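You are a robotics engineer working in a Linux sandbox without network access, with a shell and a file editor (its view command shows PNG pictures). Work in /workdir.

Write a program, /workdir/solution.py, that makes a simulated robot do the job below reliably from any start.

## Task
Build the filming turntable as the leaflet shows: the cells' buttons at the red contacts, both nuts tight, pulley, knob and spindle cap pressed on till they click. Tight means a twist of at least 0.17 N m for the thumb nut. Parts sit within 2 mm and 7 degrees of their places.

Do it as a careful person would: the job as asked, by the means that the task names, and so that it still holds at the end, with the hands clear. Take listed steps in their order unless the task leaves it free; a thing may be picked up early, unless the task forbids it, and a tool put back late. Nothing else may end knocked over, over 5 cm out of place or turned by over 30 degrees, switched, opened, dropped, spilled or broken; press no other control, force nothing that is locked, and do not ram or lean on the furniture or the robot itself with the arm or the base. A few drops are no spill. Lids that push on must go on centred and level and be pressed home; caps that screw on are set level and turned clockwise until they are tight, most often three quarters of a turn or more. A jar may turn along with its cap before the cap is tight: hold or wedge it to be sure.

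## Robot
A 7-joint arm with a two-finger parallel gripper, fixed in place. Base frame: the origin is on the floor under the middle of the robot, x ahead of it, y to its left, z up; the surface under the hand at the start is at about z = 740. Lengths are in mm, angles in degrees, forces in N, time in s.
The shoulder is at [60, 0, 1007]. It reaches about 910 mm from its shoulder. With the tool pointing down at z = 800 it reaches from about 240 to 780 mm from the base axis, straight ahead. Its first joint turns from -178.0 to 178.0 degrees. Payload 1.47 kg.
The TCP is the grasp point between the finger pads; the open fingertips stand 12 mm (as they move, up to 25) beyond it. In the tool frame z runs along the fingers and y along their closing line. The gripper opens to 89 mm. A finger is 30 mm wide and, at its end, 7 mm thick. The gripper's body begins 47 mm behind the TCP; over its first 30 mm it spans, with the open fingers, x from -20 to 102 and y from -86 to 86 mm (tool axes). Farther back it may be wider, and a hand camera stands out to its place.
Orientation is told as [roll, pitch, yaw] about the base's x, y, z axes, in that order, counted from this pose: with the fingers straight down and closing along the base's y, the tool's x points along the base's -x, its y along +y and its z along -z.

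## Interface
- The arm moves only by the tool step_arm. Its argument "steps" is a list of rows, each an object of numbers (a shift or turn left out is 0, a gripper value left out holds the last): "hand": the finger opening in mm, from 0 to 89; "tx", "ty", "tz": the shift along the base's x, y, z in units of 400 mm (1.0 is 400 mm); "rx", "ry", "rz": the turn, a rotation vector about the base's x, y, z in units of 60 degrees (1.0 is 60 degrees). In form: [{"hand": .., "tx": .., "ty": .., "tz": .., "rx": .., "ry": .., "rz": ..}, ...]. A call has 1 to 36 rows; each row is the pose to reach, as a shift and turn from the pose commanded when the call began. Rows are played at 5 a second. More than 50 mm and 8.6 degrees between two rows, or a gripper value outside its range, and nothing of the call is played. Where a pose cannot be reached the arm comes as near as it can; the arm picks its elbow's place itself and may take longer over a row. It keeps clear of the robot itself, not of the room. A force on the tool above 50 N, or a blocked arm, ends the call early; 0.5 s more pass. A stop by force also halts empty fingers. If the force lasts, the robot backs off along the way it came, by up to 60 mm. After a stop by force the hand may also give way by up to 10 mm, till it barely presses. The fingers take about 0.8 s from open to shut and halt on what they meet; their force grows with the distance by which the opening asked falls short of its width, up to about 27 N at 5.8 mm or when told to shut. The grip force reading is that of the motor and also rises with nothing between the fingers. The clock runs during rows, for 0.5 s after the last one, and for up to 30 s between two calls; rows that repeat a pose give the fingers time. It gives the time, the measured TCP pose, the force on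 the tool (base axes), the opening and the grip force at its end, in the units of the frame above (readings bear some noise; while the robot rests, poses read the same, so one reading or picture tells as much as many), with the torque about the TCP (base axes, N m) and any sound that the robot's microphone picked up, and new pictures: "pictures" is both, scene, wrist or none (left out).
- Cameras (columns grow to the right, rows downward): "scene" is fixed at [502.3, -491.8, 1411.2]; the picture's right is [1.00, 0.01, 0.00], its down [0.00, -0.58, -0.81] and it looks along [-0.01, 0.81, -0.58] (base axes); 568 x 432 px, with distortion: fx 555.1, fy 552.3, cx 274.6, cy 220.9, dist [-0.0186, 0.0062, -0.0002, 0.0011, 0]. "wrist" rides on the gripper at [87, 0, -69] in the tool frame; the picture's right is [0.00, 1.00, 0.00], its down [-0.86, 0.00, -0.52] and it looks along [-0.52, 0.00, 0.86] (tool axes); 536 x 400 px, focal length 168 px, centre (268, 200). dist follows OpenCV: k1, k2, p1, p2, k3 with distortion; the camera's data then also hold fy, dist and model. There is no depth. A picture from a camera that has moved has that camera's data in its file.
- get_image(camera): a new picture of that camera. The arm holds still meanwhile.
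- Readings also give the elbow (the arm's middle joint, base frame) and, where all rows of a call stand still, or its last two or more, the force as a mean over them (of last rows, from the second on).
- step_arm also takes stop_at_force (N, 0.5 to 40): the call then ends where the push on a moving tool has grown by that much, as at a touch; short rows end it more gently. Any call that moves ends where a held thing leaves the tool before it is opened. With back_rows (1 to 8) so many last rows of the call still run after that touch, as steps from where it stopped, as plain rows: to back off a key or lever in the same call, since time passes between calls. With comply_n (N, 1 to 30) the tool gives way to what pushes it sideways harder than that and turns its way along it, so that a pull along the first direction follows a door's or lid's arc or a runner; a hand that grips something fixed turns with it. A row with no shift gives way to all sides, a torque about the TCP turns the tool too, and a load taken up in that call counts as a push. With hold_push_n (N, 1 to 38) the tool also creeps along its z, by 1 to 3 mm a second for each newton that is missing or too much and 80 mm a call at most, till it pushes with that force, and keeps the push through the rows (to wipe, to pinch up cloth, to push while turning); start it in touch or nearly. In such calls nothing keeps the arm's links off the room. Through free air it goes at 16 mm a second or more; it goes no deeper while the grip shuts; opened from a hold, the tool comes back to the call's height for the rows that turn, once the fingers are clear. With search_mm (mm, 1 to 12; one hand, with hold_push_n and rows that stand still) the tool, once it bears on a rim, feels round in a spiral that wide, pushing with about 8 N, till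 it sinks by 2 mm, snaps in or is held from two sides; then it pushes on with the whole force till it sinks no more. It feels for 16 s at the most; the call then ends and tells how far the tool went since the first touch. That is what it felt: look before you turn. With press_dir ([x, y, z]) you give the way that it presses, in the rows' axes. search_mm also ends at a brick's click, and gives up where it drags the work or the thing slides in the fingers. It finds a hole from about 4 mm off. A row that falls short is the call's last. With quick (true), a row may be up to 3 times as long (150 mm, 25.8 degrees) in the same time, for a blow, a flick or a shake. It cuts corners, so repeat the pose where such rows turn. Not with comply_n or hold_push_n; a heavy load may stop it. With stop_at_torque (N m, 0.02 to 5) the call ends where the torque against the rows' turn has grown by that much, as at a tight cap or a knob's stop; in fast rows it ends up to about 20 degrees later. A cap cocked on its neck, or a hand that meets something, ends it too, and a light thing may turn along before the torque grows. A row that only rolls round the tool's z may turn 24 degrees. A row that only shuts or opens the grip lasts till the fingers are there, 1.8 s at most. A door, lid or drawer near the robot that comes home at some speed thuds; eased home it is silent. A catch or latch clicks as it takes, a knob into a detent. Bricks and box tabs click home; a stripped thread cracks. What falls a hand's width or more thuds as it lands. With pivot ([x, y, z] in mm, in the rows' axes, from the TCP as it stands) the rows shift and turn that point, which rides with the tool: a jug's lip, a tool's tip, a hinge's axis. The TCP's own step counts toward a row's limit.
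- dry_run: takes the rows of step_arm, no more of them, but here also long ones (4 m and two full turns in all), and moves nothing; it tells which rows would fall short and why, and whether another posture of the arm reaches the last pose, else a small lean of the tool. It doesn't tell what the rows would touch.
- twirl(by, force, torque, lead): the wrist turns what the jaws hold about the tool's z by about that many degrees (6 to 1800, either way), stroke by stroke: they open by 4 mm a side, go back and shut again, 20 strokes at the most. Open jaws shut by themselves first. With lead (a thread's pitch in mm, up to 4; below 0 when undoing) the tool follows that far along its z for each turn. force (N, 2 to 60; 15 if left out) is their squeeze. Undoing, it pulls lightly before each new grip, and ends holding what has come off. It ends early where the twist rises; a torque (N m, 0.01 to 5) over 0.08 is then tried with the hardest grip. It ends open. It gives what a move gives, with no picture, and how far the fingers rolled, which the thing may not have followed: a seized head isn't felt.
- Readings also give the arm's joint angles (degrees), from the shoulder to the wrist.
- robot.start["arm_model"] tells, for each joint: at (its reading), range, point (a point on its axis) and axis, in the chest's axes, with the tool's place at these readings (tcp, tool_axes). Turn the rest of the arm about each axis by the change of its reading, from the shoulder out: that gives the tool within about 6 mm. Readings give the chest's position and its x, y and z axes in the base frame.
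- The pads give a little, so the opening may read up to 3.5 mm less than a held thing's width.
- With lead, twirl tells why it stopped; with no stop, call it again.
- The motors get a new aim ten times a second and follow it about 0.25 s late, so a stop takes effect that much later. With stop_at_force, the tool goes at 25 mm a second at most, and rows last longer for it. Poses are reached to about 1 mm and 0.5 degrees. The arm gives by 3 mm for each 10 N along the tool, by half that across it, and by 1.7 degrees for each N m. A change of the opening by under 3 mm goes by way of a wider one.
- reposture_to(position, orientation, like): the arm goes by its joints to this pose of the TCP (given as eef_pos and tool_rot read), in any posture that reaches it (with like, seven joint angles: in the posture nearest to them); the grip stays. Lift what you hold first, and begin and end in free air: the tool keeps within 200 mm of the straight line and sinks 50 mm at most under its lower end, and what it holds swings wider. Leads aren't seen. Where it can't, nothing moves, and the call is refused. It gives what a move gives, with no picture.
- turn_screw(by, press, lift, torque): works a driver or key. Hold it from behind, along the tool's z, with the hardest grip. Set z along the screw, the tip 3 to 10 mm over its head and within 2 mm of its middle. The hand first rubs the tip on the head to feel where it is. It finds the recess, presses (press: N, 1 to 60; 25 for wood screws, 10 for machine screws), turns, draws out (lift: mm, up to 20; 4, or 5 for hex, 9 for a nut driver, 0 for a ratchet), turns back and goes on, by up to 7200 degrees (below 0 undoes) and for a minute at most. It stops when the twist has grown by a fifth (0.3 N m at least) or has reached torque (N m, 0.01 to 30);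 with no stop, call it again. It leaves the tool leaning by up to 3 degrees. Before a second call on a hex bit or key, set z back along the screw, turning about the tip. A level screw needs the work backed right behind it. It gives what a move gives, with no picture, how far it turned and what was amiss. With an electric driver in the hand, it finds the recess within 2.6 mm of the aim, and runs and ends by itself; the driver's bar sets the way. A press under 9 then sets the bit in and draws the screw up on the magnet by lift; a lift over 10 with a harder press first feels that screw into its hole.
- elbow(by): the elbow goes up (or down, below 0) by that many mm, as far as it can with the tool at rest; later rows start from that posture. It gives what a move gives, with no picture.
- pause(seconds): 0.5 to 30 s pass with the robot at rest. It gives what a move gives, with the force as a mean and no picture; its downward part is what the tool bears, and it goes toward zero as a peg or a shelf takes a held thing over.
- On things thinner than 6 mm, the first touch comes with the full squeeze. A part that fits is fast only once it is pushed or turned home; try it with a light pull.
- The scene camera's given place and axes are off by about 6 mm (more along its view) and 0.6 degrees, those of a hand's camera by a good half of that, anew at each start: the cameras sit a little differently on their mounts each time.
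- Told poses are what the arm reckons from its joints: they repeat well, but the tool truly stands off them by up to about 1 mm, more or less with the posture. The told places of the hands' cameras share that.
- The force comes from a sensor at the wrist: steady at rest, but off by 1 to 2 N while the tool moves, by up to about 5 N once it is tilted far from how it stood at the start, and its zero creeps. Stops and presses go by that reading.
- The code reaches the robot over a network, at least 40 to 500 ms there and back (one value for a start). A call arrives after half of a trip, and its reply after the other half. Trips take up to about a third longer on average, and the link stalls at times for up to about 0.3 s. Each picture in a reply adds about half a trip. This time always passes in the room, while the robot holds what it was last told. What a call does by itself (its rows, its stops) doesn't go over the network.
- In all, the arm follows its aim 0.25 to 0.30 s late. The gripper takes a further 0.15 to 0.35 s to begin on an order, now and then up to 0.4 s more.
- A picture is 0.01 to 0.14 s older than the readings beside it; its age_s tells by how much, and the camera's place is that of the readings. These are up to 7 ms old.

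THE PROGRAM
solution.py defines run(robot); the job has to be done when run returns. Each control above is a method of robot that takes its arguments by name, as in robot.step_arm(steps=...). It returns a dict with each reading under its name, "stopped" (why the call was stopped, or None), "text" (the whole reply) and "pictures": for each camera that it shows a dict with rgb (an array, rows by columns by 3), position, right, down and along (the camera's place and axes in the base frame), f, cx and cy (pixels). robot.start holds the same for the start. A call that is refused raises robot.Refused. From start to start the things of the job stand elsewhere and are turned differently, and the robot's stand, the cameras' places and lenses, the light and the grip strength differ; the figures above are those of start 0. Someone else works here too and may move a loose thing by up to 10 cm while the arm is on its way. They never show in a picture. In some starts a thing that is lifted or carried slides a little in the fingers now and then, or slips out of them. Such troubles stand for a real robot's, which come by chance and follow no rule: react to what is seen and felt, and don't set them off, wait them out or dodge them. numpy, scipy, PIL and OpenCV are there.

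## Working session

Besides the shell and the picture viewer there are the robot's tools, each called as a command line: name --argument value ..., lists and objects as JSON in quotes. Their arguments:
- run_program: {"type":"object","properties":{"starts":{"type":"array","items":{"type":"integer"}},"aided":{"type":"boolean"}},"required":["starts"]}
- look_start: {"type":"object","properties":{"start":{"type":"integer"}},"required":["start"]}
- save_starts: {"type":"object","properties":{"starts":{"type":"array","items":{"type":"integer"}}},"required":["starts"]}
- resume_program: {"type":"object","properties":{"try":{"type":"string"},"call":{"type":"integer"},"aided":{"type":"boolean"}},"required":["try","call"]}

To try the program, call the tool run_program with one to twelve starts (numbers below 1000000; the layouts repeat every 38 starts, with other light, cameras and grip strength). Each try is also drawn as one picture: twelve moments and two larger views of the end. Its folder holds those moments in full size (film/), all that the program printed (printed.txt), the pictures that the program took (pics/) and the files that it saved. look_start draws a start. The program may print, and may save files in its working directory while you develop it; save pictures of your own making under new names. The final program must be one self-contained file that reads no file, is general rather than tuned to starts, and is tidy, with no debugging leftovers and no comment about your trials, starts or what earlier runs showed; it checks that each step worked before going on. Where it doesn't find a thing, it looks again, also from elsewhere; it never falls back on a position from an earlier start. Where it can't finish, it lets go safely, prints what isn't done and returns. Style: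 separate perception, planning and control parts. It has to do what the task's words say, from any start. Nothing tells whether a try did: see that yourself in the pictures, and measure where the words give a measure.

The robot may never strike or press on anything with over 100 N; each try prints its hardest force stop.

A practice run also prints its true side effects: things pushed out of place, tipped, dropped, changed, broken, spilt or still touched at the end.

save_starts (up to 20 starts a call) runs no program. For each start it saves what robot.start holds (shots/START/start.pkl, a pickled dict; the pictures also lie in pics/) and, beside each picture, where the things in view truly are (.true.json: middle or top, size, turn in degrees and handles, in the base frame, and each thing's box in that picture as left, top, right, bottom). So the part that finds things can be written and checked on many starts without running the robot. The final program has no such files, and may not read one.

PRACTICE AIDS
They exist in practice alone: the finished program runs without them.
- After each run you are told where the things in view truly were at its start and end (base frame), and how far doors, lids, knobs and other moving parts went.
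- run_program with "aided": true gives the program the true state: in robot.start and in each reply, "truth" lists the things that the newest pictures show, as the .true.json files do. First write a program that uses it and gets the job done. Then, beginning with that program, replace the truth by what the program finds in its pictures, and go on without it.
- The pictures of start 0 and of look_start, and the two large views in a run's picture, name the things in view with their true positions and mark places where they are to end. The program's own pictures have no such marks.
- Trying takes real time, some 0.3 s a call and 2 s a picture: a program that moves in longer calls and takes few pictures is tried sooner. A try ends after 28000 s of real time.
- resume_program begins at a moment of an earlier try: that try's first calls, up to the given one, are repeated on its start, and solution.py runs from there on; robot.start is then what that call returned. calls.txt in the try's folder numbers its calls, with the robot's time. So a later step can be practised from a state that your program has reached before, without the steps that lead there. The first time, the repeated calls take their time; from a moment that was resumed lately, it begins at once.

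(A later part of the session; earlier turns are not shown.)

View /workdir/tmp/o.png

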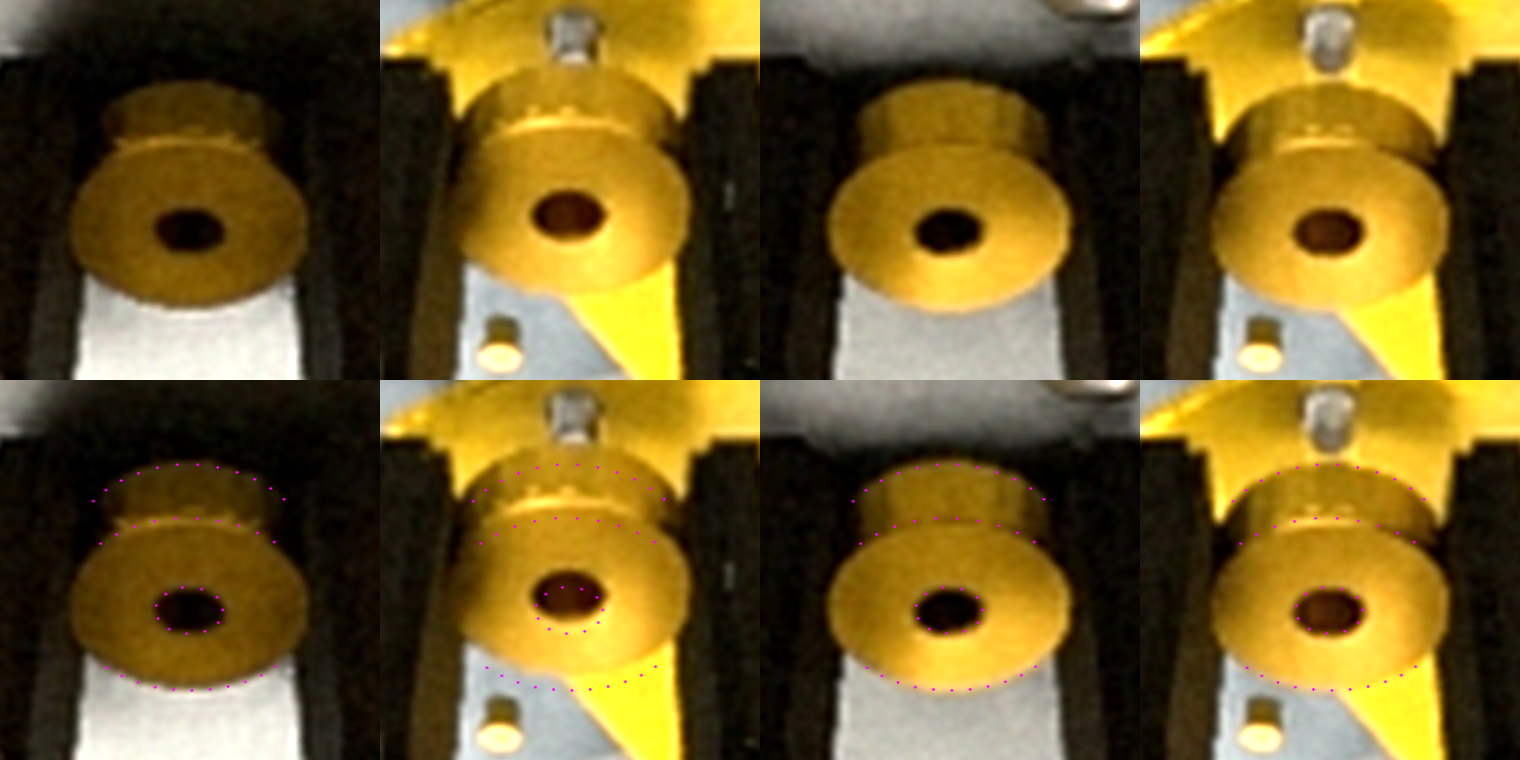

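```bash
cd /workdir; wc -l src/*.py; cat src/h_job.py
```

```text
   106 src/a_head.py
     8 src/a_zdev.py
    77 src/b_solid.py
   218 src/c_kit.py
   454 src/d_see.py
    67 src/e_reach.py
   293 src/f_plan.py
   107 src/g_arm.py
   705 src/h_job.py
  2035 total


# ======================================================================================================================
# The job
# ======================================================================================================================

SEARCH_ORDER = (PLATTER, RISER, DRIVE, COVER, CELL, BOARD, IDLER, KNOB, NUT, BEARING, CAP, PULLEY, MOTOR, BALL)
TABLE_GUESS = 740.0
AWKWARD = 8.5                        # a transfer that costs more is worth a detour
CREEP = 0.5                          # a slowly sinking hand ends this much too far out
NO_LOAD = np.zeros((0, 3))

# Tours of the camera over the table: its height, and its places to the right of the base and beyond it.
TOURS = [(230, [(-330, -190), (-165, -190), (0, -190), (165, -190), (330, -190),
                (400, -10), (230, -10), (60, -10), (-130, -10), (-320, -10)]),
         (185, [(-400, -80), (-400, -250), (-250, -290), (-90, -260), (80, -290), (240, -260), (410, -290), (490, -130),
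                (470, 40), (320, -100), (300, 70), (150, -100), (150, 50), (0, -110), (-30, 50), (-170, -110),
                (-220, 50), (-400, 70)])]


class Bench:
    """What is known of the things on the table, and the looks that keep it up to date."""

    def __init__(self, arm):
        self.arm = arm
        self.table = TABLE_GUESS
        self.base = None
        self.fixtures, self.loose, self.filled = [], [], []
        self.refuted = []            # sightings that a close look or a grip has disproved
        self.upset = set()           # the kinds that may have fallen
        self.ground = NO_LOAD        # points that are known to be on the table
        self.base_views = []         # the latest close views of the base

    def things(self, without=None):
        fitted = [Thing(seat.kind, self.base.pose @ seat.pose) for seat in self.filled]
        return [thing for thing in [self.base] + self.fixtures + fitted + self.loose if thing not in (None, without)]

    def go(self, pose, hand=None, look=False, load=NO_LOAD, extra=()):
        self.arm.raise_elbow()
        width = max(hand or 0, self.arm.width)
        return self.arm.follow(route(self.arm.aim, pose, self.things() + list(extra), self.table, width, load), hand, look)

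    def hover(self, pose, least, hand=None, load=NO_LOAD):
        """Goes above a pose, by that much at least and clear of all things, and returns the view from there."""
        height = safe_height([pose], self.things(), self.table, hand or self.arm.width, load)
        return self.go(within_reach(raised(pose, max(least, height - pose[2, 3]))), hand, True, load)

    def look_at(self, place, height=135.0, extra=()):
        """Two views of a place from above; extra things are kept clear of as well."""
        things = self.things() + list(extra)
        return [self.go(viewpoint(place, things, self.table, self.arm.camera, self.arm.aim, height, side * height / 4),
                        OPEN, True, extra=extra) for side in (-1, 1)]

    def find_base(self):
        for bearing in (40, 0, 75, -35):
            above = pose_of(430, bearing, self.table + 270, 22)
            views = [self.go(above, OPEN, True)]
            chart = Chart(views, self.table, SHOULDER + 580 * direction(bearing), 450)
            tried = [assess(BASE, search(BASE, pose, views, (6, 6, 10, 0, 0, 3)), views) for pose in chart.places(BASE, 3)]
            base = max(tried, key=lambda thing: thing.score)
            if base.score > BASE.least:
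                self.base = Thing(BASE, upright(*base.position[:2], self.table, yaw_of(base.pose)))
                return views[0]
        raise Trouble('the base is not to be seen')

    def find_base_again(self):
        self.find_base()
        for _ in range(2):
            self.base_views = self.look_at(self.base.position + Z * 30)
            self.refit_base(self.base_views)

    def set_up(self):
        """Finds the base, feels its height and calibrates the camera on it."""
        self.arm.mount[:] = np.eye(4)
        overview = self.find_base()
        distance, bearing = stance(self.base.pose)[:2]
        views = [self.go(pose_of(distance - 75, bearing, self.table + 95, twist=twist), OPEN, True)
                 for twist in (-140, -70, 0, 70, 140)]
        views += [self.go(within_reach(pose_of(distance - 50, bearing + np.degrees(aside / distance), self.table + 130, 20)),
                          OPEN, True) for aside in (150, -150)]
        self.base = calibrate(self.base.pose, views + [overview])
        if min(assess(BASE, self.base.pose, [view]).score for view in views) < 0.25:
            raise Trouble('the views of the base do not agree')
        spot = stance(self.base.pose @ shift(25, -45))
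        lean = max(0.0, (spot[0] - 690) / 4)
        pads = shift(-15 * np.sign(lean), 0, fingertip(4))
        above = pose_of(*spot[:2], self.table + PLATE + 12, lean) @ inverse(pads)
        self.go(above, 4)
        if not self.arm.feel(raised(above, -30), 4, 1.0):
            raise Trouble('the base is not felt where it is seen')
        self.table = self.base.pose[2, 3] = (self.arm.pose @ pads)[2, 3] - PLATE
        self.base, self.base_views = calibrate(self.base.pose, views + [overview]), views[1:4:2]
        log('table', self.table, 'base', self.base.position, yaw_of(self.base.pose), self.base.score, 'mount', self.arm.mount[:3, 3], [round(assess(BASE, self.base.pose, [v]).score, 2) for v in views])  #DEV

    def tour(self, height, stations):
        bearing = azimuth(self.base.position)
        views = []
        for along, across in stations:
            eye = self.base.position + direction(bearing - 90) * along + direction(bearing) * across
            pose = pose_of(max(norm((eye - SHOULDER)[:2]) - 50, 280), azimuth(eye), self.table + height - 97, 25)
            pose[2, 3] = max(pose[2, 3], safe_height([pose], self.things(), self.table, OPEN, NO_LOAD))
            views.append(self.go(within_reach(pose), OPEN, True))
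        return views

    def survey(self, tour=TOURS[0]):
        """Looks over the whole table, drops the things that are gone and adds those that were not known."""
        views = self.tour(*tour)
        chart = Chart(views, self.table, self.base.position, 600)
        if not any(thing.kind is LEAFLET for thing in self.fixtures):
            self.fixtures += [thing for thing in [discover_leaflet(chart, self.base)] if thing and thing.score > LEAFLET.least]
        if not any(thing.kind is TRAY for thing in self.fixtures):
            self.fixtures += discover(chart, TRAY, 1, self.things())
        log('  fixtures', [(t.kind.name, t.position, round(t.score, 2)) for t in self.fixtures])  #DEV
        for thing in list(self.loose):
            near = nearest(views, thing.pose)
            if len(near) > 1 and self.locate(thing, near).score < thing.kind.least / 2:
                log('  gone', thing.kind.name)  #DEV
                self.loose.remove(thing)
        self.look_for_missing(chart)
        sure = [thing for thing in self.things() if thing.kind in (BASE, TRAY) or thing.score > 0.6]
        self.ground = np.concatenate([self.ground] + [apply(thing.pose, thing.kind.edges[::20, 0]) for thing in sure])
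        return chart

    def locate(self, thing, views, doubt=4.0):
        return locate(thing.kind, thing.pose, views, self.things(thing), self.table, doubt, thing.kind in self.upset)

    def missing(self, kind):
        return KIT[kind] - sum(thing.kind is kind for thing in self.things())

    def look_for_missing(self, chart, kinds=SEARCH_ORDER, **options):
        for kind in kinds:
            if self.missing(kind) > 0:
                found = discover(chart, kind, self.missing(kind), self.things(), self.refuted, kind in self.upset, **options)
                self.loose += found
                log('  found', kind.name, self.missing(kind), [(t.position, round(t.score, 2), round(tilt_of(t.pose))) for t in found])  #DEV

    def look_round(self, kind, places):
        """Looks for a thing that was moved or has fallen near one of these places."""
        for place in places:
            if self.missing(kind) > 0:
                place = np.append(place[:2], self.table)
                chart = Chart(self.look_at(place, 190.0), self.table, place, 180)
                self.look_for_missing(chart, [kind], extra_rests=(9.0,))

    def inspect(self, target):
        """Takes two close looks at a loose thing and brings it and its neighbours up to date."""
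        place = apply(target.pose, Z * target.kind.height / 2)
        self.loose.remove(target)
        self.refuted.append(target)
        views = self.look_at(place, extra=[target])
        self.loose.append(self.refuted.pop())
        for thing in list(self.loose):
            if thing is target or (apart(thing.pose, target.pose) < 50 + target.kind.radius + thing.kind.radius
                                   and len(nearest(views, thing.pose)) == 2):
                seen = self.locate(thing, views, 6.0)
                log('  seen', thing.kind.name, seen.position, seen.position - thing.position, round(seen.score, 2), round(tilt_of(seen.pose)))  #DEV
                if seen.score > 0.8 * thing.kind.least:
                    thing.pose, thing.score = seen.pose, seen.score
                elif thing.score > 0.55 and rate(thing.kind, seen.pose[None], views)[0][0] > 0.65:
                    thing.pose = seen.pose           # its outline is there, and a glare hides its colour
                elif thing is target:
                    self.loose.remove(thing)
                    self.refuted.append(thing)
        self.look_for_missing(Chart(views, self.table, place, 130))
        return views

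    def covering_base(self, extra):
        return solids_of([thing for thing in self.things() if thing.kind in KIT] + list(extra), self.base.pose, 150)

    def shows_base(self, view, extra=()):
        """Whether a view shows the base about where it was."""
        others = self.covering_base(extra)
        pose = search(BASE, self.base.pose, [view], (3, 3, 0, 0, 0, 1.5), others, 3, 80)
        log('  shows base', np.ravel(rate(BASE, pose[None], [view], others)), pose[:3, 3] - self.base.position)  #DEV
        return rate(BASE, pose[None], [view], others)[0][0] > 0.33

    def refit_base(self, views, extra=()):
        """Follows the base, which slides a little under the work."""
        others = self.covering_base(extra)
        pose = search(BASE, self.base.pose, views, (4, 4, 0, 0, 0, 2), others, 4, 120)
        pose = fit(BASE, pose, views, (2, 2, 2, 0, 0, 1), others)
        log('  base', pose[:3, 3] - self.base.position, round(wrap(yaw_of(pose) - yaw_of(self.base.pose)), 2), np.array([assess(BASE, pose, [v], others).score for v in views]))  #DEV
        self.base.pose = upright(*pose[:2, 3], self.table, yaw_of(pose))

    def examine(self, seat, height):
        """Looks at a seat; returns the part as seen there and how far it is from home."""
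        kind = seat.kind
        part = Thing(kind, self.base.pose @ seat.pose)
        views = self.base_views = self.look_at(apply(part.pose, Z * kind.height / 2), height, [part])
        self.refit_base(views, [part])
        home = self.base.pose @ seat.pose
        others = solids_of(self.things(), home, 80)
        yaw = 3.0 * bool(kind.symmetry)
        pose = search(kind, home, views, (3, 3, 5, 0, 0, yaw), others, 5, 200)
        seen = assess(kind, fit(kind, pose, views, (2, 2, 2, 0, 0, yaw), others), views, others)
        nominal = assess(kind, home, views, others)
        log('  examined', apply(inverse(home), seen.position), round(yaw_of(inverse(home) @ seen.pose), 1), 'score', round(seen.score, 2), 'nominal', round(nominal.score, 2))  #DEV
        truth_of(self.arm, kind.name, home @ shift(z=kind.height / 2))  #DEV
        if nominal.score > 0.85 * seen.score:
            return Thing(kind, home, max(seen.score, nominal.score)), 0.0
        return seen, norm(np.maximum(seen.position - home[:3, 3], (-np.inf, -np.inf, 0)))


class Builder:
    """Takes the parts to their seats, checks each and puts right what went wrong."""

    def __init__(self, robot):
        self.arm = Arm(robot)
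        self.bench = Bench(self.arm)
        self.load = None             # the thing in the hand, with its pose in the tool frame
        self.gripped = None          # that pose, the opening and the view when the fingers had just shut
        self.drawn = False           # whether the cover has been drawn in
        self.astray = None           # the kind of a part that is not accounted for, and where it was last
        self.seat = None             # the seat that is being filled

    # Finding

    def fetch(self, seat):
        """A loose thing for a seat that a close look confirms, and the views of it."""
        bench, kind = self.bench, seat.kind
        hunts = self.hunts(kind)
        for _ in range(16):
            known = [thing for thing in bench.loose if thing.kind is kind]
            if not known:
                if not next(hunts, False):
                    break
                continue
            thing = max(known, key=lambda each: (apart(each.pose, bench.base.pose @ seat.pose) < 15, each.score))
            views = bench.inspect(thing)
            if thing in bench.loose:
                return thing, views
            log('  not there', thing.position)  #DEV
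            if thing.score > thing.kind.least:
                bench.look_round(kind, [thing.position])
        raise Trouble(f'the {kind.name} is not to be found')

    def hunts(self, kind):
        """Ever wider looks for a kind; yields after each."""
        bench = self.bench
        for thing in [thing for thing in bench.loose if tilt_of(thing.pose) > ASLANT and thing.kind.radius > 20]:
            place = thing.position
            self.move_aside(thing)
            bench.look_round(kind, [place])
            yield True
        for tour in TOURS[::-1]:
            chart = bench.survey(tour)
            yield True
            bench.upset.add(kind)
            for _ in range(3):
                bench.look_for_missing(chart, [kind], lenience=0.5, extra_rests=(9.0,))
                yield True
            bench.refuted.clear()

    # Taking and carrying

    def load_points(self):
        return apply(self.load.pose, self.load.kind.edges[::5, 0])

    def holding(self):
        return self.load is not None and self.arm.width > self.gripped[1] - 3 and self.arm.squeeze > 2

    def check_load(self):
        if not self.holding():
            raise Trouble(f'the {self.load.kind.name} has left the fingers')

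    def take_hold(self, thing, plan, views):
        arm, bench, kind = self.arm, self.bench, thing.kind
        view = bench.hover(thing.pose @ plan.tool, 28, min(plan.width + PICK_SPARE + 14, OPEN))
< truncated lines 280-409 >
...oal, fixed, bench.table) for by in range(16, 65, 8)}
        by = min(plans, key=lambda each: plans[each].cost if plans[each] else 100 - each / 10)
        log('  draw', {k: p and round(p.cost, 1) for k, p in plans.items()})  #DEV
        swept = Relief([Thing(COVER, moved(cover.pose, way * step)) for step in (0, by / 2, by + 5)], 0.0, cover.position)
        for other in bench.loose:
            tall = other.kind.edges[apply(other.pose, other.kind.edges[:, 0])[:, 2] > cover.position[2] - 0.5, 0]
            if other is not cover and len(tall) and swept.gap(other.pose[None], tall, 3.0)[0] < 50:
                return self.move_aside(other)
        bench.hover(tool, 25, HOOK_WIDTH)
        if arm.feel(tool, 4, 2.0):
            raise Trouble('the fingers met something behind the cover')
        blocked = arm.feel(moved(tool, way * (by + 4)), 7, 2.5)
        drawn = (arm.pose[:3, 3] - tool[:3, 3]) @ way - 4
        arm.follow([moved(arm.aim, -3 * way)])
        arm.rise(30)
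        cover.pose, self.drawn = moved(cover.pose, way * max(drawn, 0)), drawn > by / 2
        if blocked:
            raise Trouble('the cover caught on something')

    # Fitting

    def insert(self, seat, goal):
        """Lowers the load onto its seat; `goal` is the tool's pose when it is home."""
        arm, kind = self.arm, seat.kind
        stop = {NUT: NUT_TRAVEL, BALL: BALL_FALL}.get(kind, 0.0)
        goal = moved(goal, -CREEP * direction(azimuth(goal[:3, 3])))
        end = raised(goal, stop if kind is BALL else -7)

        def height():
            return arm.pose[2, 3] - goal[2, 3]

        def home(tolerance):
            log('  depth', self.bench.base.pose[:3, :3].T @ (arm.pose[:3, 3] - goal[:3, 3]), arm.sounds)  #DEV
            self.check_load()
            if kind in SNAPPING:
                return arm.sounds[-1:] in (['snap'], ['click'])
            sunk = min(first_touch, seat.entry + 1) - height()
            return height() < stop + tolerance or sunk > 0.75 * (seat.entry - stop) > 0

        arm.sounds.clear()
        if arm.feel(raised(goal, seat.entry + 5), 5, 4.0) and height() > seat.entry + 12:
            raise Trouble(f'the {kind.name} met something above its seat')
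        arm.feel(end, 5, 1.2)
        first_touch = height()
        for peck in PECKS.get(kind, []):
            if height() > 0.65 * seat.entry:
                log('  peck', peck, height())  #DEV
                aside = self.bench.base.pose[:3, :3] @ peck
                arm.follow([raised(arm.aim, 2), moved(raised(goal, seat.entry + 2), aside)])
                arm.feel(moved(end, aside), 5, 1.2)
        for search in [(11, 3), (16, 5)] * (kind is not BOARD) + [None]:
            if kind in SNAPPING and not home(0) and height() < seat.entry - 3:
                arm.feel(raised(arm.aim, -7 - max(height(), 0)), 13, 1.0)
            if home((0.9 if kind is NUT else 2.2) + 0.7 * (search != (11, 3))):
                break
            if not search or apart(arm.pose, goal) > 5:
                raise Trouble(f'the {kind.name} does not go home')
            arm.search(*search)
        if kind in SNAPPING:
            arm.feel(raised(arm.aim, -5), 6, 0.8)
            home(0)  #DEV

    def screw(self, travel=NUT_TRAVEL):
        """Turns the nut down by about that much, stroke by stroke with a light grip, then tightens it with a hard one."""
        arm, bench = self.arm, self.bench
        start, axis = arm.pose, (arm.pose @ self.load.pose)[:3, 3]
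        soft, wide = self.gripped[1] - 2.5, self.gripped[1] + RELEASE_SPARE + 0.5
        first, last = plan_stroke(raised(start, -travel), axis, 25, bench.things(), bench.table)
        pace = 20.0 if lean_of(start) < 3 else 8.0
        log('  strokes', first, last, pace)  #DEV
        total = angle = 0.0

        def reading(near):
            return near + wrap(yaw_of(screwed(start, axis, near)) - yaw_of(arm.pose))

        def stroke(to, step):
            sunk = min(travel, NUT_LEAD * total / 360) + 0.8
            return [raised(screwed(start, axis, each), -sunk)
                    for each in np.linspace(angle, to, 2 + int(abs(to - angle) / step))[1:]]

        def regrip(at, hand):
            back = stroke(at, pace)
            arm.play([arm.aim] + back + back[-1:] * 3, [wide] * (len(back) + 3) + [hand], quick=True)
            return reading(at)

        def turn_to(to, step, torque):
            arm.play(stroke(to, step), stop_at_torque=torque, quick=step > 8)
            self.check_load()
            reached = reading((angle + to) / 2)
            log('  stroke', total, angle, reached, arm.torque[2], arm.force, (arm.stopped or '')[:40])  #DEV
            return total + reached - angle, reached

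        def caught():
            """Whether the thread holds against a light pull."""
            at, before = arm.aim, arm.force[2]
            arm.follow([raised(at, 2.5)])
            pull = -arm.force[2]
            log('  pull', before, arm.force, arm.pose[2, 3] - at[2, 3], arm.torque)  #DEV
            arm.follow([at])
            return pull > 1.5

        turns, tight = travel / NUT_LEAD, False
        while not tight and total < 360 * (turns + 3):
            late, fresh = total > 360 * (turns - 1.5), total == 0
            total, angle = turn_to(last, min(pace, 12.0) if late else pace, 0.12)
            stopped = arm.stopped
            if total < 700:
                caught()
            if total > 600:
                raise SystemExit
            if stopped:
                for torque in (0.33, 0.28, 0.2):
                    angle = regrip(min(angle, last - 52), 0)
                    total, angle = turn_to(angle + 52, 1.5, torque)
                tight = bool(arm.stopped)
            if not tight:
                angle = regrip(first, 0 if late else soft)
        if not tight:
            if not arm.feel(raised(arm.aim, 5), 5, 1.0):
                raise Trouble('the thumb nut does not take its thread')
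            arm.follow([raised(arm.aim, -1)])
            print('A thumb nut is on its thread, but it was not felt to be tight.')
            log('!! not felt tight')  #DEV
        if total < 360 * (turns - 2.5):
            log('!! tight early', total)  #DEV
            print('A thumb nut got tight sooner than expected.')

    def verify(self, seat, fast):
        """Looks whether a part is in its seat. If it is not, it counts as loose again, unless it was felt to be fast."""
        bench, kind = self.bench, seat.kind
        for height in (135.0, 160.0):
            seen, off = bench.examine(seat, height)
            if seen.score > 0.6 * kind.least and off < 2.0:
                return
        if seen.score > kind.least and off > 2.5 and not fast:
            bench.loose.append(seen)
            bench.upset.add(kind)
            self.astray = None
            self.move_aside(seen)
            raise Trouble(f'the {kind.name} was not seated')
        known = list(bench.loose)
        bench.look_round(kind, [seen.position])
        for thing in [thing for thing in bench.loose if thing not in known]:
            if apart(thing.pose, bench.base.pose @ seat.pose) < 4:
                bench.loose.remove(thing)
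            elif kind is not BALL or apart(thing.pose, seen.pose) < 60:
                raise Trouble(f'the {kind.name} lies beside its seat')

    def make_way(self, thing, views, goal):
        """The plan for taking a thing to its goal; or None, after a move that makes that easier."""
        bench, askew = self.bench, tilt_of(thing.pose) > ASLANT
        plan = None if askew or self.burdens(thing) else plan_transfer(thing, goal, bench.things(thing), bench.table)
        on_rails = thing.kind is COVER and thing.position[2] > bench.table + 12 and not (askew or self.drawn)
        if not plan or on_rails and plan.cost > AWKWARD:
            hindrance = None if plan or askew else self.hindrance(thing, goal, True)
            if on_rails and not hindrance:
                self.draw_in(thing, goal)
            else:
                self.move_aside(hindrance or thing)
            return None
        return None if self.stage(thing, views, self.better_staged(thing, goal, plan.cost)) else plan

    def bring(self, thing, views, plan, seat):
        """Takes a thing to its seat and drives it home."""
        arm, bench, kind = self.arm, self.bench, seat.kind
        self.pick(thing, plan, views)
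        view = self.carry(bench.base.pose @ seat.pose @ plan.turn, seat.entry + 14)
        held = [Thing(kind, arm.pose @ self.load.pose)]
        if not bench.shows_base(view, held):
            higher = arm.follow(line(arm.aim, within_reach(raised(arm.aim, 60)), 15.0), look=True)
            if not bench.shows_base(higher, [Thing(kind, arm.pose @ self.load.pose)]):
                raise Trouble('the base is not where it was')
            view = self.carry(bench.base.pose @ seat.pose @ plan.turn, seat.entry + 14)
        if kind is MOTOR:
            log('  squared', yaw_of(inverse(arm.pose @ self.load.pose) @ squared(arm.pose @ self.load.pose, view)))  #DEV
            self.load.pose = inverse(arm.pose) @ squared(arm.pose @ self.load.pose, view)
        bench.refit_base(bench.base_views + [view], held)
        self.insert(seat, bench.base.pose @ seat.pose @ plan.turn @ inverse(self.load.pose))
        if kind is NUT:
            self.screw()
        self.release()

    def finish_in_place(self, thing, views, seat):
        """Screws or presses home, if it needs that, a thing that already sits on its seat."""
        arm, bench, kind = self.arm, self.bench, seat.kind
        if kind is not NUT and kind not in SNAPPING:
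            return bench.loose.remove(thing)
        home = bench.base.pose @ seat.pose
        height = np.clip(thing.position[2] - home[2, 3], 0, NUT_TRAVEL if kind is NUT else seat.entry)
        plan = plan_transfer(thing, home, bench.things(thing), bench.table)
        if not plan:
            raise Trouble(f'the {kind.name} cannot be gripped on its seat')
        plan.tool = inverse(thing.pose) @ moved(home @ plan.turn @ plan.tool, thing.position - home[:3, 3])
        self.take_hold(thing, plan, views)
        if kind is NUT:
            self.screw(height)
        else:
            arm.feel(raised(arm.aim, -7 - height), 14, 1.0)
        self.release()

    def install(self, seat):
        """One attempt to fill a seat; says whether it did, or only made way for that."""
        bench, kind = self.bench, seat.kind
        thing, views = self.fetch(seat)
        goal = bench.base.pose @ raised(seat.pose, BALL_FALL * (kind is BALL))
        in_place = apart(thing.pose, goal) < 2.5 and tilt_of(thing.pose) < ASLANT
        if in_place:
            log('!! in place', thing.position - goal[:3, 3])  #DEV
            self.finish_in_place(thing, views, seat)
        else:
            plan = self.make_way(thing, views, goal)
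            if not plan:
                return False
            log('  plan', plan.cost, stance(thing.pose @ plan.tool), stance(goal @ plan.turn @ plan.tool), inverse(plan.tool)[:3, 3], plan.width)  #DEV
            self.bring(thing, views, plan, seat)
        self.verify(seat, kind is NUT or kind in SNAPPING and not in_place)
        bench.filled.append(seat)
        self.astray = None
        return True

    # Putting right

    def free_hand(self):
        """Backs off and sets down what the hand still holds."""
        arm, bench = self.arm, self.bench
        if self.load and not self.holding():
            arm.grip(self.gripped[1] + RELEASE_SPARE)
            self.load = None
        if arm.feel(within_reach(raised(arm.aim, 30)), 15, 4.0) and self.load:
            self.release()
        if self.load:
            spots = self.spots_for(self.load.kind, arm.pose[:3, 3])
            goal = plan_put(self.load, self.gripped[1], spots, bench.things(), bench.table)
            if goal is None:
                raise Trouble(f'there is no room to set the {self.load.kind.name} down')
            self.put_down(goal)

    def recover(self, thoroughly):
        """Frees the hand after a mishap and looks for what it lost."""
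        bench, here = self.bench, self.arm.pose[:3, 3]
        self.free_hand()
        if self.astray:
            (kind, there), self.astray = self.astray, None
            bench.refuted.clear()
            bench.upset.add(kind)
            bench.look_round(kind, np.linspace(here, there, 1 + int(norm((there - here)[:2]) / 110 + 0.5)))
            if kind is self.seat.kind and bench.missing(kind) > 0 and apart(shift(*here), bench.base.pose @ self.seat.pose) < 60:
                seen, _ = bench.examine(self.seat, 135.0)
                bench.loose += [seen] * bool(seen.score > kind.least + 0.1)
            log('  LOST', kind.name, 'from', there, 'at', here, 'call', self.arm.calls, [(t['centre'], t['tilt']) for t in self.arm.truth if kind.name.split()[-1] in t['name']])  #DEV
        if len(bench.ground):
            if not bench.shows_base(bench.look_at(bench.base.position + Z * 30, 170.0)[0]):
                bench.find_base_again()
            if thoroughly:
                bench.survey()

    def persist(self, step, *arguments):
        """Tries a step till it says that it is done."""
        mishaps, pending = 0, False
        for _ in range(16):
            try:
                if pending:
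                    self.recover(mishaps == 3)
                    pending = False
                if step(*arguments) is not False:
                    return
            except Trouble as trouble:
                print('Trying again:', trouble)
                log('!! trouble', trouble, 'call', self.arm.calls)  #DEV
                mishaps, pending = mishaps + 1, True
                if mishaps > 5:
                    break
        raise Trouble('the attempts are used up')

    def build(self):
        self.persist(self.arm.unwind)
        self.persist(self.bench.set_up)
        self.persist(self.bench.survey)
        self.assemble()

    def assemble(self):
        bench = self.bench
        for step in STEPS:
            for seat in sorted(step, key=lambda each: -stance(bench.base.pose @ each.pose)[0]):
                if seat not in bench.filled:
                    log('==', seat.kind.name, self.arm.reply['time'], 'call', self.arm.calls)  #DEV
                    dump(self)  #DEV
                    self.seat = seat
                    self.persist(self.install, seat)

    def withdraw(self):
        """Leaves the hand empty and well above the table."""
        try:
            self.free_hand()
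            self.arm.rise(50)
        except Trouble as trouble:
            print('Could not withdraw as planned:', trouble)


def run(robot):
    builder = Builder(robot)
    try:
        builder.build()
        print('The turntable is built.')
    except Trouble as trouble:
        left = [seat.kind.name for seat in SEATS if seat not in builder.bench.filled]
        print(f'Stopped, as {trouble}. Not fitted:', ', '.join(left))
    builder.withdraw()
```

```bash
cd /workdir; sed -n 275,412p src/h_job.py
```

```text
        if now < min(0.2, before / 3) and len(view.outline(kind, thing.pose, others)[0]) > 10:
            raise Trouble(f'the {kind.name} is no longer where it was')
        take = thing.pose @ plan.tool
        arm.follow(line(arm.aim, within_reach(raised(take, arm.aim[2, 3] - take[2, 3])), 10.0), plan.width + PICK_SPARE)
        if arm.feel(take, 4, 2.5) and arm.pose[2, 3] > take[2, 3] + 2:
            for other in bench.loose:
                other.berth += 2.0 * (other is not thing and apart(other.pose, take) < other.kind.radius + plan.width / 2 + 30)
            raise Trouble(f'the fingers met something above the {kind.name}')
        arm.grip(0, pictures='wrist')
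        error = (inverse(arm.pose) @ thing.pose)[:3, 3] - inverse(plan.tool)[:3, 3]
        log('  gripped', error, 'width', arm.width, plan.width)  #DEV
        bench.loose.remove(thing)
        self.astray = kind, thing.position
        widths = [hold.width for hold in HOLDS[kind]] if tilt_of(thing.pose) > FALLEN else [plan.width]
        if not any(-2.2 < arm.width - width < 1.1 for width in widths):
            arm.grip(plan.width + PICK_SPARE)
            raise Trouble(f'the fingers did not close on the {kind.name} as they should')
        self.load = Thing(kind, shift(*error * (1, 0, 1)) @ inverse(plan.tool))
        self.gripped = self.load.pose, arm.width, arm.view()

    def pick(self, thing, plan, views):
        self.take_hold(thing, plan, views)
        self.arm.rise(20)
        self.check_load()

    def carry(self, goal, least):
        """Brings the load above its goal and looks how it now lies in the fingers; returns the view."""
        view = self.bench.hover(goal @ inverse(self.load.pose), least, None, self.load_points())
        self.check_load()
        held, _, before = self.gripped
        self.load.pose = slide_between(self.load.kind, held, before, view) @ held
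        truth_of(self.arm, self.load.kind.name, self.arm.pose @ held @ shift(z=self.load.kind.height / 2))  #DEV
        return view

    def release(self):
        self.check_load()
        self.arm.grip(self.gripped[1] + RELEASE_SPARE + 0.5)
        self.astray, self.load = (self.load.kind, self.arm.pose[:3, 3]), None
        self.arm.rise(35)

    def put_down(self, goal):
        """Sets the load on the table."""
        kind = self.load.kind
        self.carry(goal, 20)
        tool = goal @ inverse(self.load.pose)
        if not self.arm.feel(raised(tool, 10), 4, 4.0):
            self.arm.feel(raised(tool, -10), 3, 1.0)
        self.release()
        middle = np.append(apply(goal, Z * kind.height / 2)[:2], self.bench.table)
        lying = kind in TUMBLING and tilt_of(goal) > FALLEN
        self.bench.loose.append(Thing(kind, laid(kind, goal, middle) if lying else upright(*middle, yaw_of(goal)), 1.0))
        self.astray = None

    def spots_for(self, kind, near):
        bench = self.bench
        return free_spots(kind, bench.things(), bench.ground, bench.table, near)[:60:12]

    def stage(self, thing, views, spots):
        """Sets a thing down on one of the spots, if there is a way to; says whether it did."""
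        plans = []
        for spot in spots * (not self.burdens(thing)):
            if all(plan.cost > 15 for plan, _ in plans):
                plan = plan_transfer(thing, spot, self.bench.things(thing), self.bench.table, False)
                plans += [(plan, spot)] * bool(plan)
        if plans:
            plan, spot = min(plans, key=lambda each: each[0].cost)
            log('  stage', plan.cost, stance(thing.pose @ plan.tool), spot[:3, 3], inverse(plan.tool)[:3, 3], plan.width, 'tilt', tilt_of(thing.pose), tilt_of(spot @ plan.turn), stance(spot @ plan.turn @ plan.tool))  #DEV
            self.pick(thing, plan, views)
            self.put_down(spot @ plan.turn)
        return bool(plans)

    def move_aside(self, thing, depth=2):
        """Puts a thing level on a free spot in easy reach, after clearing away what hinders that."""
        bench = self.bench
        log('  move aside', thing.kind.name)  #DEV
        for _ in range(3):
            views = bench.inspect(thing)
            spots = self.spots_for(thing.kind, thing.position)
            if thing not in bench.loose or self.stage(thing, views, spots):
                return
            hindrance = self.hindrance(thing, spots[0], False) if spots and depth else None
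            if not hindrance:
                break
            self.move_aside(hindrance, depth - 1)
        if thing.score < 0.45:
            bench.loose.remove(thing)
            bench.refuted.append(thing)
        raise Trouble(f'the {thing.kind.name} cannot be taken where it lies')

    def better_staged(self, thing, goal, cost):
        """The free spots from which a thing would be much easier to fit than at that cost."""
        others = self.bench.things(thing)
        spots = self.spots_for(thing.kind, thing.position)[:3] if cost > AWKWARD and thing.kind is not CELL else []
        plans = [plan_transfer(Thing(thing.kind, spot), goal, others, self.bench.table) for spot in spots]
        return [spot for spot, plan in zip(spots, plans) if plan and plan.cost < cost - 4]

    def burdens(self, thing):
        """The loose things that lie on a thing."""
        relief = Relief([thing], 0.0, thing.position, 160.0)
        return [other for other in self.bench.loose if other is not thing and other.position[2] > thing.position[2] + 2
                and relief.gap(other.pose[None], other.kind.edges[:, 0], 0.0)[0] < 8]

    def hindrance(self, thing, goal, exact):
        """The loose thing that has to go first for a thing to be taken to a goal, or None if that would not help."""
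        bench = self.bench
        burdens = self.burdens(thing)
        if burdens:
            return burdens[0]
        near = sorted((other for other in bench.loose if other is not thing),
                      key=lambda other: min(apart(other.pose, thing.pose), apart(other.pose, goal)) - other.kind.radius)[:4]
        for gone in [[other] for other in near] + [near]:
            if plan_transfer(thing, goal, [other for other in bench.things(thing) if other not in gone], bench.table, exact):
                return gone[0]
        return None

    def draw_in(self, cover, goal):
        """Slides the cover along the tray's rails toward the robot, till it can be gripped."""
        arm, bench = self.arm, self.bench
        hook = plan_hook(cover, bench.things(cover), bench.table)
        if not hook:
            raise Trouble('the cover is out of reach')
        tool, way = hook
        fixed = [thing for thing in bench.things() if thing not in bench.loose]
        plans = {by: plan_transfer(Thing(COVER, moved(cover.pose, way * by)), goal, fixed, bench.table) for by in range(16, 65, 8)}
        by = min(plans, key=lambda each: plans[each].cost if plans[each] else 100 - each / 10)
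        log('  draw', {k: p and round(p.cost, 1) for k, p in plans.items()})  #DEV
        swept = Relief([Thing(COVER, moved(cover.pose, way * step)) for step in (0, by / 2, by + 5)], 0.0, cover.position)
        for other in bench.loose:
            tall = other.kind.edges[apply(other.pose, other.kind.edges[:, 0])[:, 2] > cover.position[2] - 0.5, 0]
            if other is not cover and len(tall) and swept.gap(other.pose[None], tall, 3.0)[0] < 50:
                return self.move_aside(other)
        bench.hover(tool, 25, HOOK_WIDTH)
        if arm.feel(tool, 4, 2.0):
            raise Trouble('the fingers met something behind the cover')
        blocked = arm.feel(moved(tool, way * (by + 4)), 7, 2.5)
        drawn = (arm.pose[:3, 3] - tool[:3, 3]) @ way - 4
        arm.follow([moved(arm.aim, -3 * way)])
        arm.rise(30)
```

```bash
cd /workdir; cat src/a_head.py src/a_zdev.py src/b_solid.py src/g_arm.py
```

```text
"""Builds the filming turntable from its kit, in the leaflet's order.

The file has five parts: the drawings of the kit and of the hand, perception (edge models matched to the hand
camera's pictures), planning (grips, reach, clearance, paths), control (moves, touches, presses) and the job.
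Lengths are in mm, angles in degrees, forces in N; poses are 4 x 4 matrices.
"""
import functools
import itertools
import re
from dataclasses import dataclass

import cv2
import numpy as np
from scipy import ndimage
from scipy.optimize import least_squares
from scipy.spatial.transform import Rotation


class Trouble(Exception):
    """A step did not work out; the message says what was seen or felt."""


# ======================================================================================================================
# Geometry
# ======================================================================================================================

X, Y, Z = np.eye(3)


def frame(rotation=None, position=(0, 0, 0)):
    pose = np.eye(4)
    pose[:3, 3] = position
    if rotation is not None:
        pose[:3, :3] = rotation
    return pose


def shift(x=0.0, y=0.0, z=0.0):
    return frame(None, (x, y, z))


def turn(vector):
    """The pose that turns about the origin by a rotation vector in degrees."""
    return frame(Rotation.from_rotvec(np.asarray(vector, float), degrees=True).as_matrix())


def upright(x, y, z, yaw=0.0):
    return shift(x, y, z) @ turn(Z * yaw)


def moved(poses, by):
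    poses = poses.copy()
    poses[..., :3, 3] += by
    return poses


def apply(pose, points):
    return np.asarray(points, float) @ pose[:3, :3].T + pose[:3, 3]


def inverse(poses):
    return np.linalg.inv(poses)


def turn_between(start, end):
    return Rotation.from_matrix(end[:3, :3] @ start[:3, :3].T).as_rotvec(degrees=True)


def norm(vector):
    return np.linalg.norm(vector, axis=-1)


def unit(vector):
    return vector / np.maximum(norm(vector), 1e-9)[..., None]


def wrap(angle):
    return (angle + 180.0) % 360.0 - 180.0


def heading(vector):
    return np.degrees(np.arctan2(vector[..., 1], vector[..., 0]))


def direction(angle):
    angle = np.radians(angle)
    return np.stack([np.cos(angle), np.sin(angle), np.zeros_like(angle)], -1)


def yaw_of(pose):
    return heading(pose[:3, 0])


def tilt_of(pose):
    """How far a thing's z axis is from pointing straight up."""
    return np.degrees(np.arccos(np.clip(pose[..., 2, 2], -1, 1)))


def lean_of(tool):
    """How far the fingers are from pointing straight down."""
    return 180 - tilt_of(tool)


def apart(a, b):
    """The level distance between two poses."""
    return norm(a[:2, 3] - b[:2, 3])
import pickle  #DEV
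np.set_printoptions(precision=2, suppress=True, linewidth=200)  #DEV
LOG = open('log.txt', 'a')  #DEV
def log(*a): print(*[round(float(x), 2) if isinstance(x, (float, np.floating)) else x for x in a], file=LOG, flush=True)  #DEV
def dump(b): pickle.dump(dict(table=b.bench.table, mount=b.arm.mount, base=b.bench.base.pose, fixtures=[(t.kind.name, t.pose, t.score) for t in b.bench.fixtures], loose=[(t.kind.name, t.pose, t.score) for t in b.bench.loose], filled=[[k for k, s in enumerate(SEATS) if s is f][0] for f in b.bench.filled], ground=b.bench.ground, time=b.arm.reply['time']), open('state%02d.pkl' % len(b.bench.filled), 'wb'))  #DEV
def truth_of(arm, name, pose):  #DEV
    for t in arm.truth:  #DEV
        if name.split()[-1] in t['name'] and norm(np.array(t['centre']) - pose[:3, 3]) < 45: log('  TRUTH', t['name'], apply(inverse(pose), t['centre']), 'yaw', round(wrap(t['yaw'] - yaw_of(pose))), 'tilt', t['tilt'])  #DEV


# ======================================================================================================================
# Drawings: convex solids and their edges
# ======================================================================================================================

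@dataclass
class Solid:
    """A convex body: its bounding planes (normal, offset) and samples of its edges.

    An edge sample holds its point, its tangent and the normals of the two faces that meet there.
    A solid without planes is a mere marking."""
    planes: np.ndarray
    edges: np.ndarray

    def placed(self, pose):
        normals = self.planes[:, :3] @ pose[:3, :3].T
        edges = self.edges @ pose[:3, :3].T
        edges[:, 0] += pose[:3, 3]
        return Solid(np.column_stack([normals, self.planes[:, 3] + normals @ pose[:3, 3]]), edges)

    def pierce(self, starts, ways, grow=0.0):
        """Where the lines start + t * way enter and leave the solid, as two arrays of t."""
        room = self.planes[:, 3] + grow - starts @ self.planes[:, :3].T
        speed = ways @ self.planes[:, :3].T
        t = room / np.where(np.abs(speed) < 1e-9, 1e-9, speed)
        return np.where(speed <= -1e-9, t, -np.inf).max(-1), np.where(speed > -1e-9, t, np.inf).min(-1)


def prism(corners, low, high, spacing=2.0):
    """An upright solid over a convex outline, given anticlockwise."""
    corners = np.column_stack([corners, np.zeros(len(corners))])
    sides = np.roll(corners, -1, 0) - corners
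    tangents, lengths = unit(sides), norm(sides)
    normals = np.cross(tangents, Z)
    count = max(8, round(lengths.sum() / spacing))
    along = (np.arange(count) + 0.5) * lengths.sum() / count
    side = np.searchsorted(np.cumsum(lengths), along)
    rim = corners[side] + tangents[side] * (along - np.cumsum(lengths)[side] + lengths[side])[:, None]
    up = np.tile(Z, (count, 1))
    if low == high:
        return Solid(np.zeros((0, 4)), np.stack([rim + Z * high, tangents[side], up, 0 * up], 1))
    edges = [np.stack([rim + Z * z, tangents[side], normals[side], up * way], 1) for z, way in ((low, -1), (high, 1))]
    for z in np.arange(low + spacing / 2, high, spacing):
        edges.append(np.stack([corners + Z * z, np.tile(Z, (len(corners), 1)), np.roll(normals, 1, 0), normals], 1))
    planes = np.vstack([np.column_stack([normals, (normals * corners).sum(1)]), [0, 0, 1, high], [0, 0, -1, -low]])
    return Solid(planes, np.concatenate(edges))


def disc(radius, low, high, x=0.0, y=0.0, flats=np.inf, spacing=2.0):
    """An upright cylinder, with two flats if these are nearer to its axis than the radius."""
    count = 16 if radius < 7 else 32
    corners = direction((np.arange(count) + 0.5) * 360 / count)[:, :2] * radius * (1 + 3.3 / count ** 2)
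    corners[:, 0] = np.clip(corners[:, 0], -flats, flats)
    return prism(corners + (x, y), low, high, spacing)


def ring(radius, z, x=0.0, y=0.0, flats=np.inf):
    """The rim of a hole or of a round marking."""
    return disc(radius, z, z, x, y, flats)


def block(length, width, low, high, x=0.0, y=0.0, corner=0.0, spacing=2.0):
    angles = (np.arange(4)[:, None] * 90 + (np.linspace(0, 90, 5) if corner else [45])).ravel()
    signs = np.repeat([(1, 1), (-1, 1), (-1, -1), (1, -1)], len(angles) // 4, 0)
    corners = signs * (length / 2 - corner, width / 2 - corner) + corner * direction(angles)[:, :2]
    return prism(corners + (x, y), low, high, spacing)


def hidden(solids, eye, points):
    """Which of the points lie behind one of the solids, seen from the eye."""
    behind = np.zeros(len(points), bool)
    for solid in solids:
        if len(solid.planes):
            enter, leave = solid.pierce(eye, points - eye, -0.3)
            behind |= (enter < leave) & (enter < 1) & (leave > 0)
    return behind


# ======================================================================================================================
# Control
# ======================================================================================================================

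class Arm:
    """Plays poses on the robot and keeps its latest readings. `aim` is the pose that the robot was last told."""

    def __init__(self, robot):
        self.robot = robot
        self.mount = np.eye(4)
        self.sounds = []
        self.read(robot.start)
        self.aim = self.pose
        self.camera = inverse(self.pose) @ self.view().told

    def read(self, reply):
        self.reply = reply
        rotation = Rotation.from_euler('xyz', reply['tool_rot'], degrees=True).as_matrix()
        self.pose = frame(rotation @ FINGERS_DOWN[:3, :3], reply['eef_pos'])
        self.width, self.squeeze = reply['gripper_width'], reply['grip_force']
        self.force = np.array(reply['ft_force'])
        self.torque = np.array(reply['torque'])
        self.stopped = reply['stopped']
        self.truth = reply.get('truth') or []  #DEV
        self.calls = getattr(self, 'calls', -1) + 1  #DEV
        self.shots = getattr(self, 'shots', -1) + ('wrist' in (reply.get('pictures') or {}))  #DEV
        self.sounds += re.findall(r'snap|click|pop|crack', ' '.join(re.findall(r'heard:.*', reply['text'])))
        log('    ', reply['time'], 'P%d' % self.shots * ('wrist' in (reply.get('pictures') or {})), self.pose[:3, 3], 'w', self.width, reply['grip_force'], 'F', self.force, 'T', self.torque, (self.stopped or '')[:70], *re.findall(r'(?im)^.*(?:heard|reach|went).*$', reply['text']))  #DEV

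    def call(self, control, **arguments):
        try:
            self.read(getattr(self.robot, control)(**arguments))
        except self.robot.Refused as refusal:
            raise Trouble(f'the robot refused a move: {refusal}') from refusal

    def view(self):
        return View(self.reply['pictures']['wrist'], self.pose, self.width, self.mount)

    def rows(self, poses, hands):
        rows = []
        for pose, hand in zip(poses, hands if isinstance(hands, list) else [hands] * len(poses)):
            values = np.concatenate([(pose[:3, 3] - self.aim[:3, 3]) / 400, turn_between(self.aim, pose) / 60])
            rows.append(dict(zip(('tx', 'ty', 'tz', 'rx', 'ry', 'rz'), values.tolist())))
            if hand is not None:
                rows[-1]['hand'] = float(np.clip(hand, 0, OPEN))
        return rows

    def play(self, poses, hands=None, **options):
        """One call of step_arm. Where it did not play out, the aim is worked out from the reading."""
        self.call('step_arm', steps=self.rows(poses, hands), **options)
        if self.stopped and "on the row's line" in self.stopped:
            path = np.array([pose for a, b in zip([self.aim] + poses, poses) for pose in line(a, b, 0.1, 0.3)])
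            self.aim = path[np.argmin(norm(path[:, :3, 3] - self.pose[:3, 3]) + 50 * norm(path[:, :3, 0] - self.pose[:3, 0]))]
        elif self.stopped or 'out of reach' in self.reply['text']:
            self.aim = self.pose
        else:
            self.aim = poses[-1]

    def follow(self, poses, hand=None, look=False):
        """Plays any number of poses through free air; returns the view from the last if asked to look."""
        poses = poses + poses[-1:] * 2
        while poses:
            count = 1
            while count < min(len(poses), 36) and norm(turn_between(self.aim, poses[count])) < 160:
                count += 1
            now, poses = poses[:count], poses[count:]
            self.play(now, hand, **({'pictures': 'wrist'} if look and not poses else {}))
            if self.stopped:
                raise Trouble('the arm was ' + self.stopped)
            miss = norm(self.pose[:3, 3] - now[-1][:3, 3])
            if miss > 25:
                raise Trouble('the arm fell short of a pose')
        if miss > 1.8:
            log('  resync', miss)  #DEV
            self.aim = self.pose
        return self.view() if look else None

    def feel(self, goal, force, step):
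        """Goes straight to a pose in rows of that step, unless it is pushed back by that force; says whether it was."""
        poses = line(self.aim, goal, max(step, norm(goal[:3, 3] - self.aim[:3, 3]) / 34))
        self.play(poses + poses[-1:], stop_at_force=force)
        return bool(self.stopped)

    def rise(self, by):
        self.follow(line(self.aim, within_reach(raised(self.aim, by)), 7.0))

    def grip(self, hand, **options):
        self.play([self.aim] * 2, hand, **options)

    def search(self, force, width):
        """Feels round for the way down and pushes on, then takes the push off again."""
        self.play([self.aim] * 5, hold_push_n=force, search_mm=width, press_dir=[0, 0, -1])
        if not self.stopped:
            self.play(line(self.aim, raised(self.aim, 0.6 * max(self.force[2], 0)), 3.0))
        self.aim = self.pose

    def unwind(self):
        """Turns the last joint away from its ends."""
        self.follow(line(self.aim, self.aim @ turn(Z * -0.3 * self.reply['joint angles'][6])))

    def raise_elbow(self):
        """Brings the elbow back over the line from the shoulder to the wrist if it has drifted aside."""
        side = direction(azimuth(apply(self.pose, -Z * WRIST_BACK)) + 90)
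        if abs((self.reply['elbow'] - SHOULDER) @ side) > 70:
            self.call('elbow', by=150)
```

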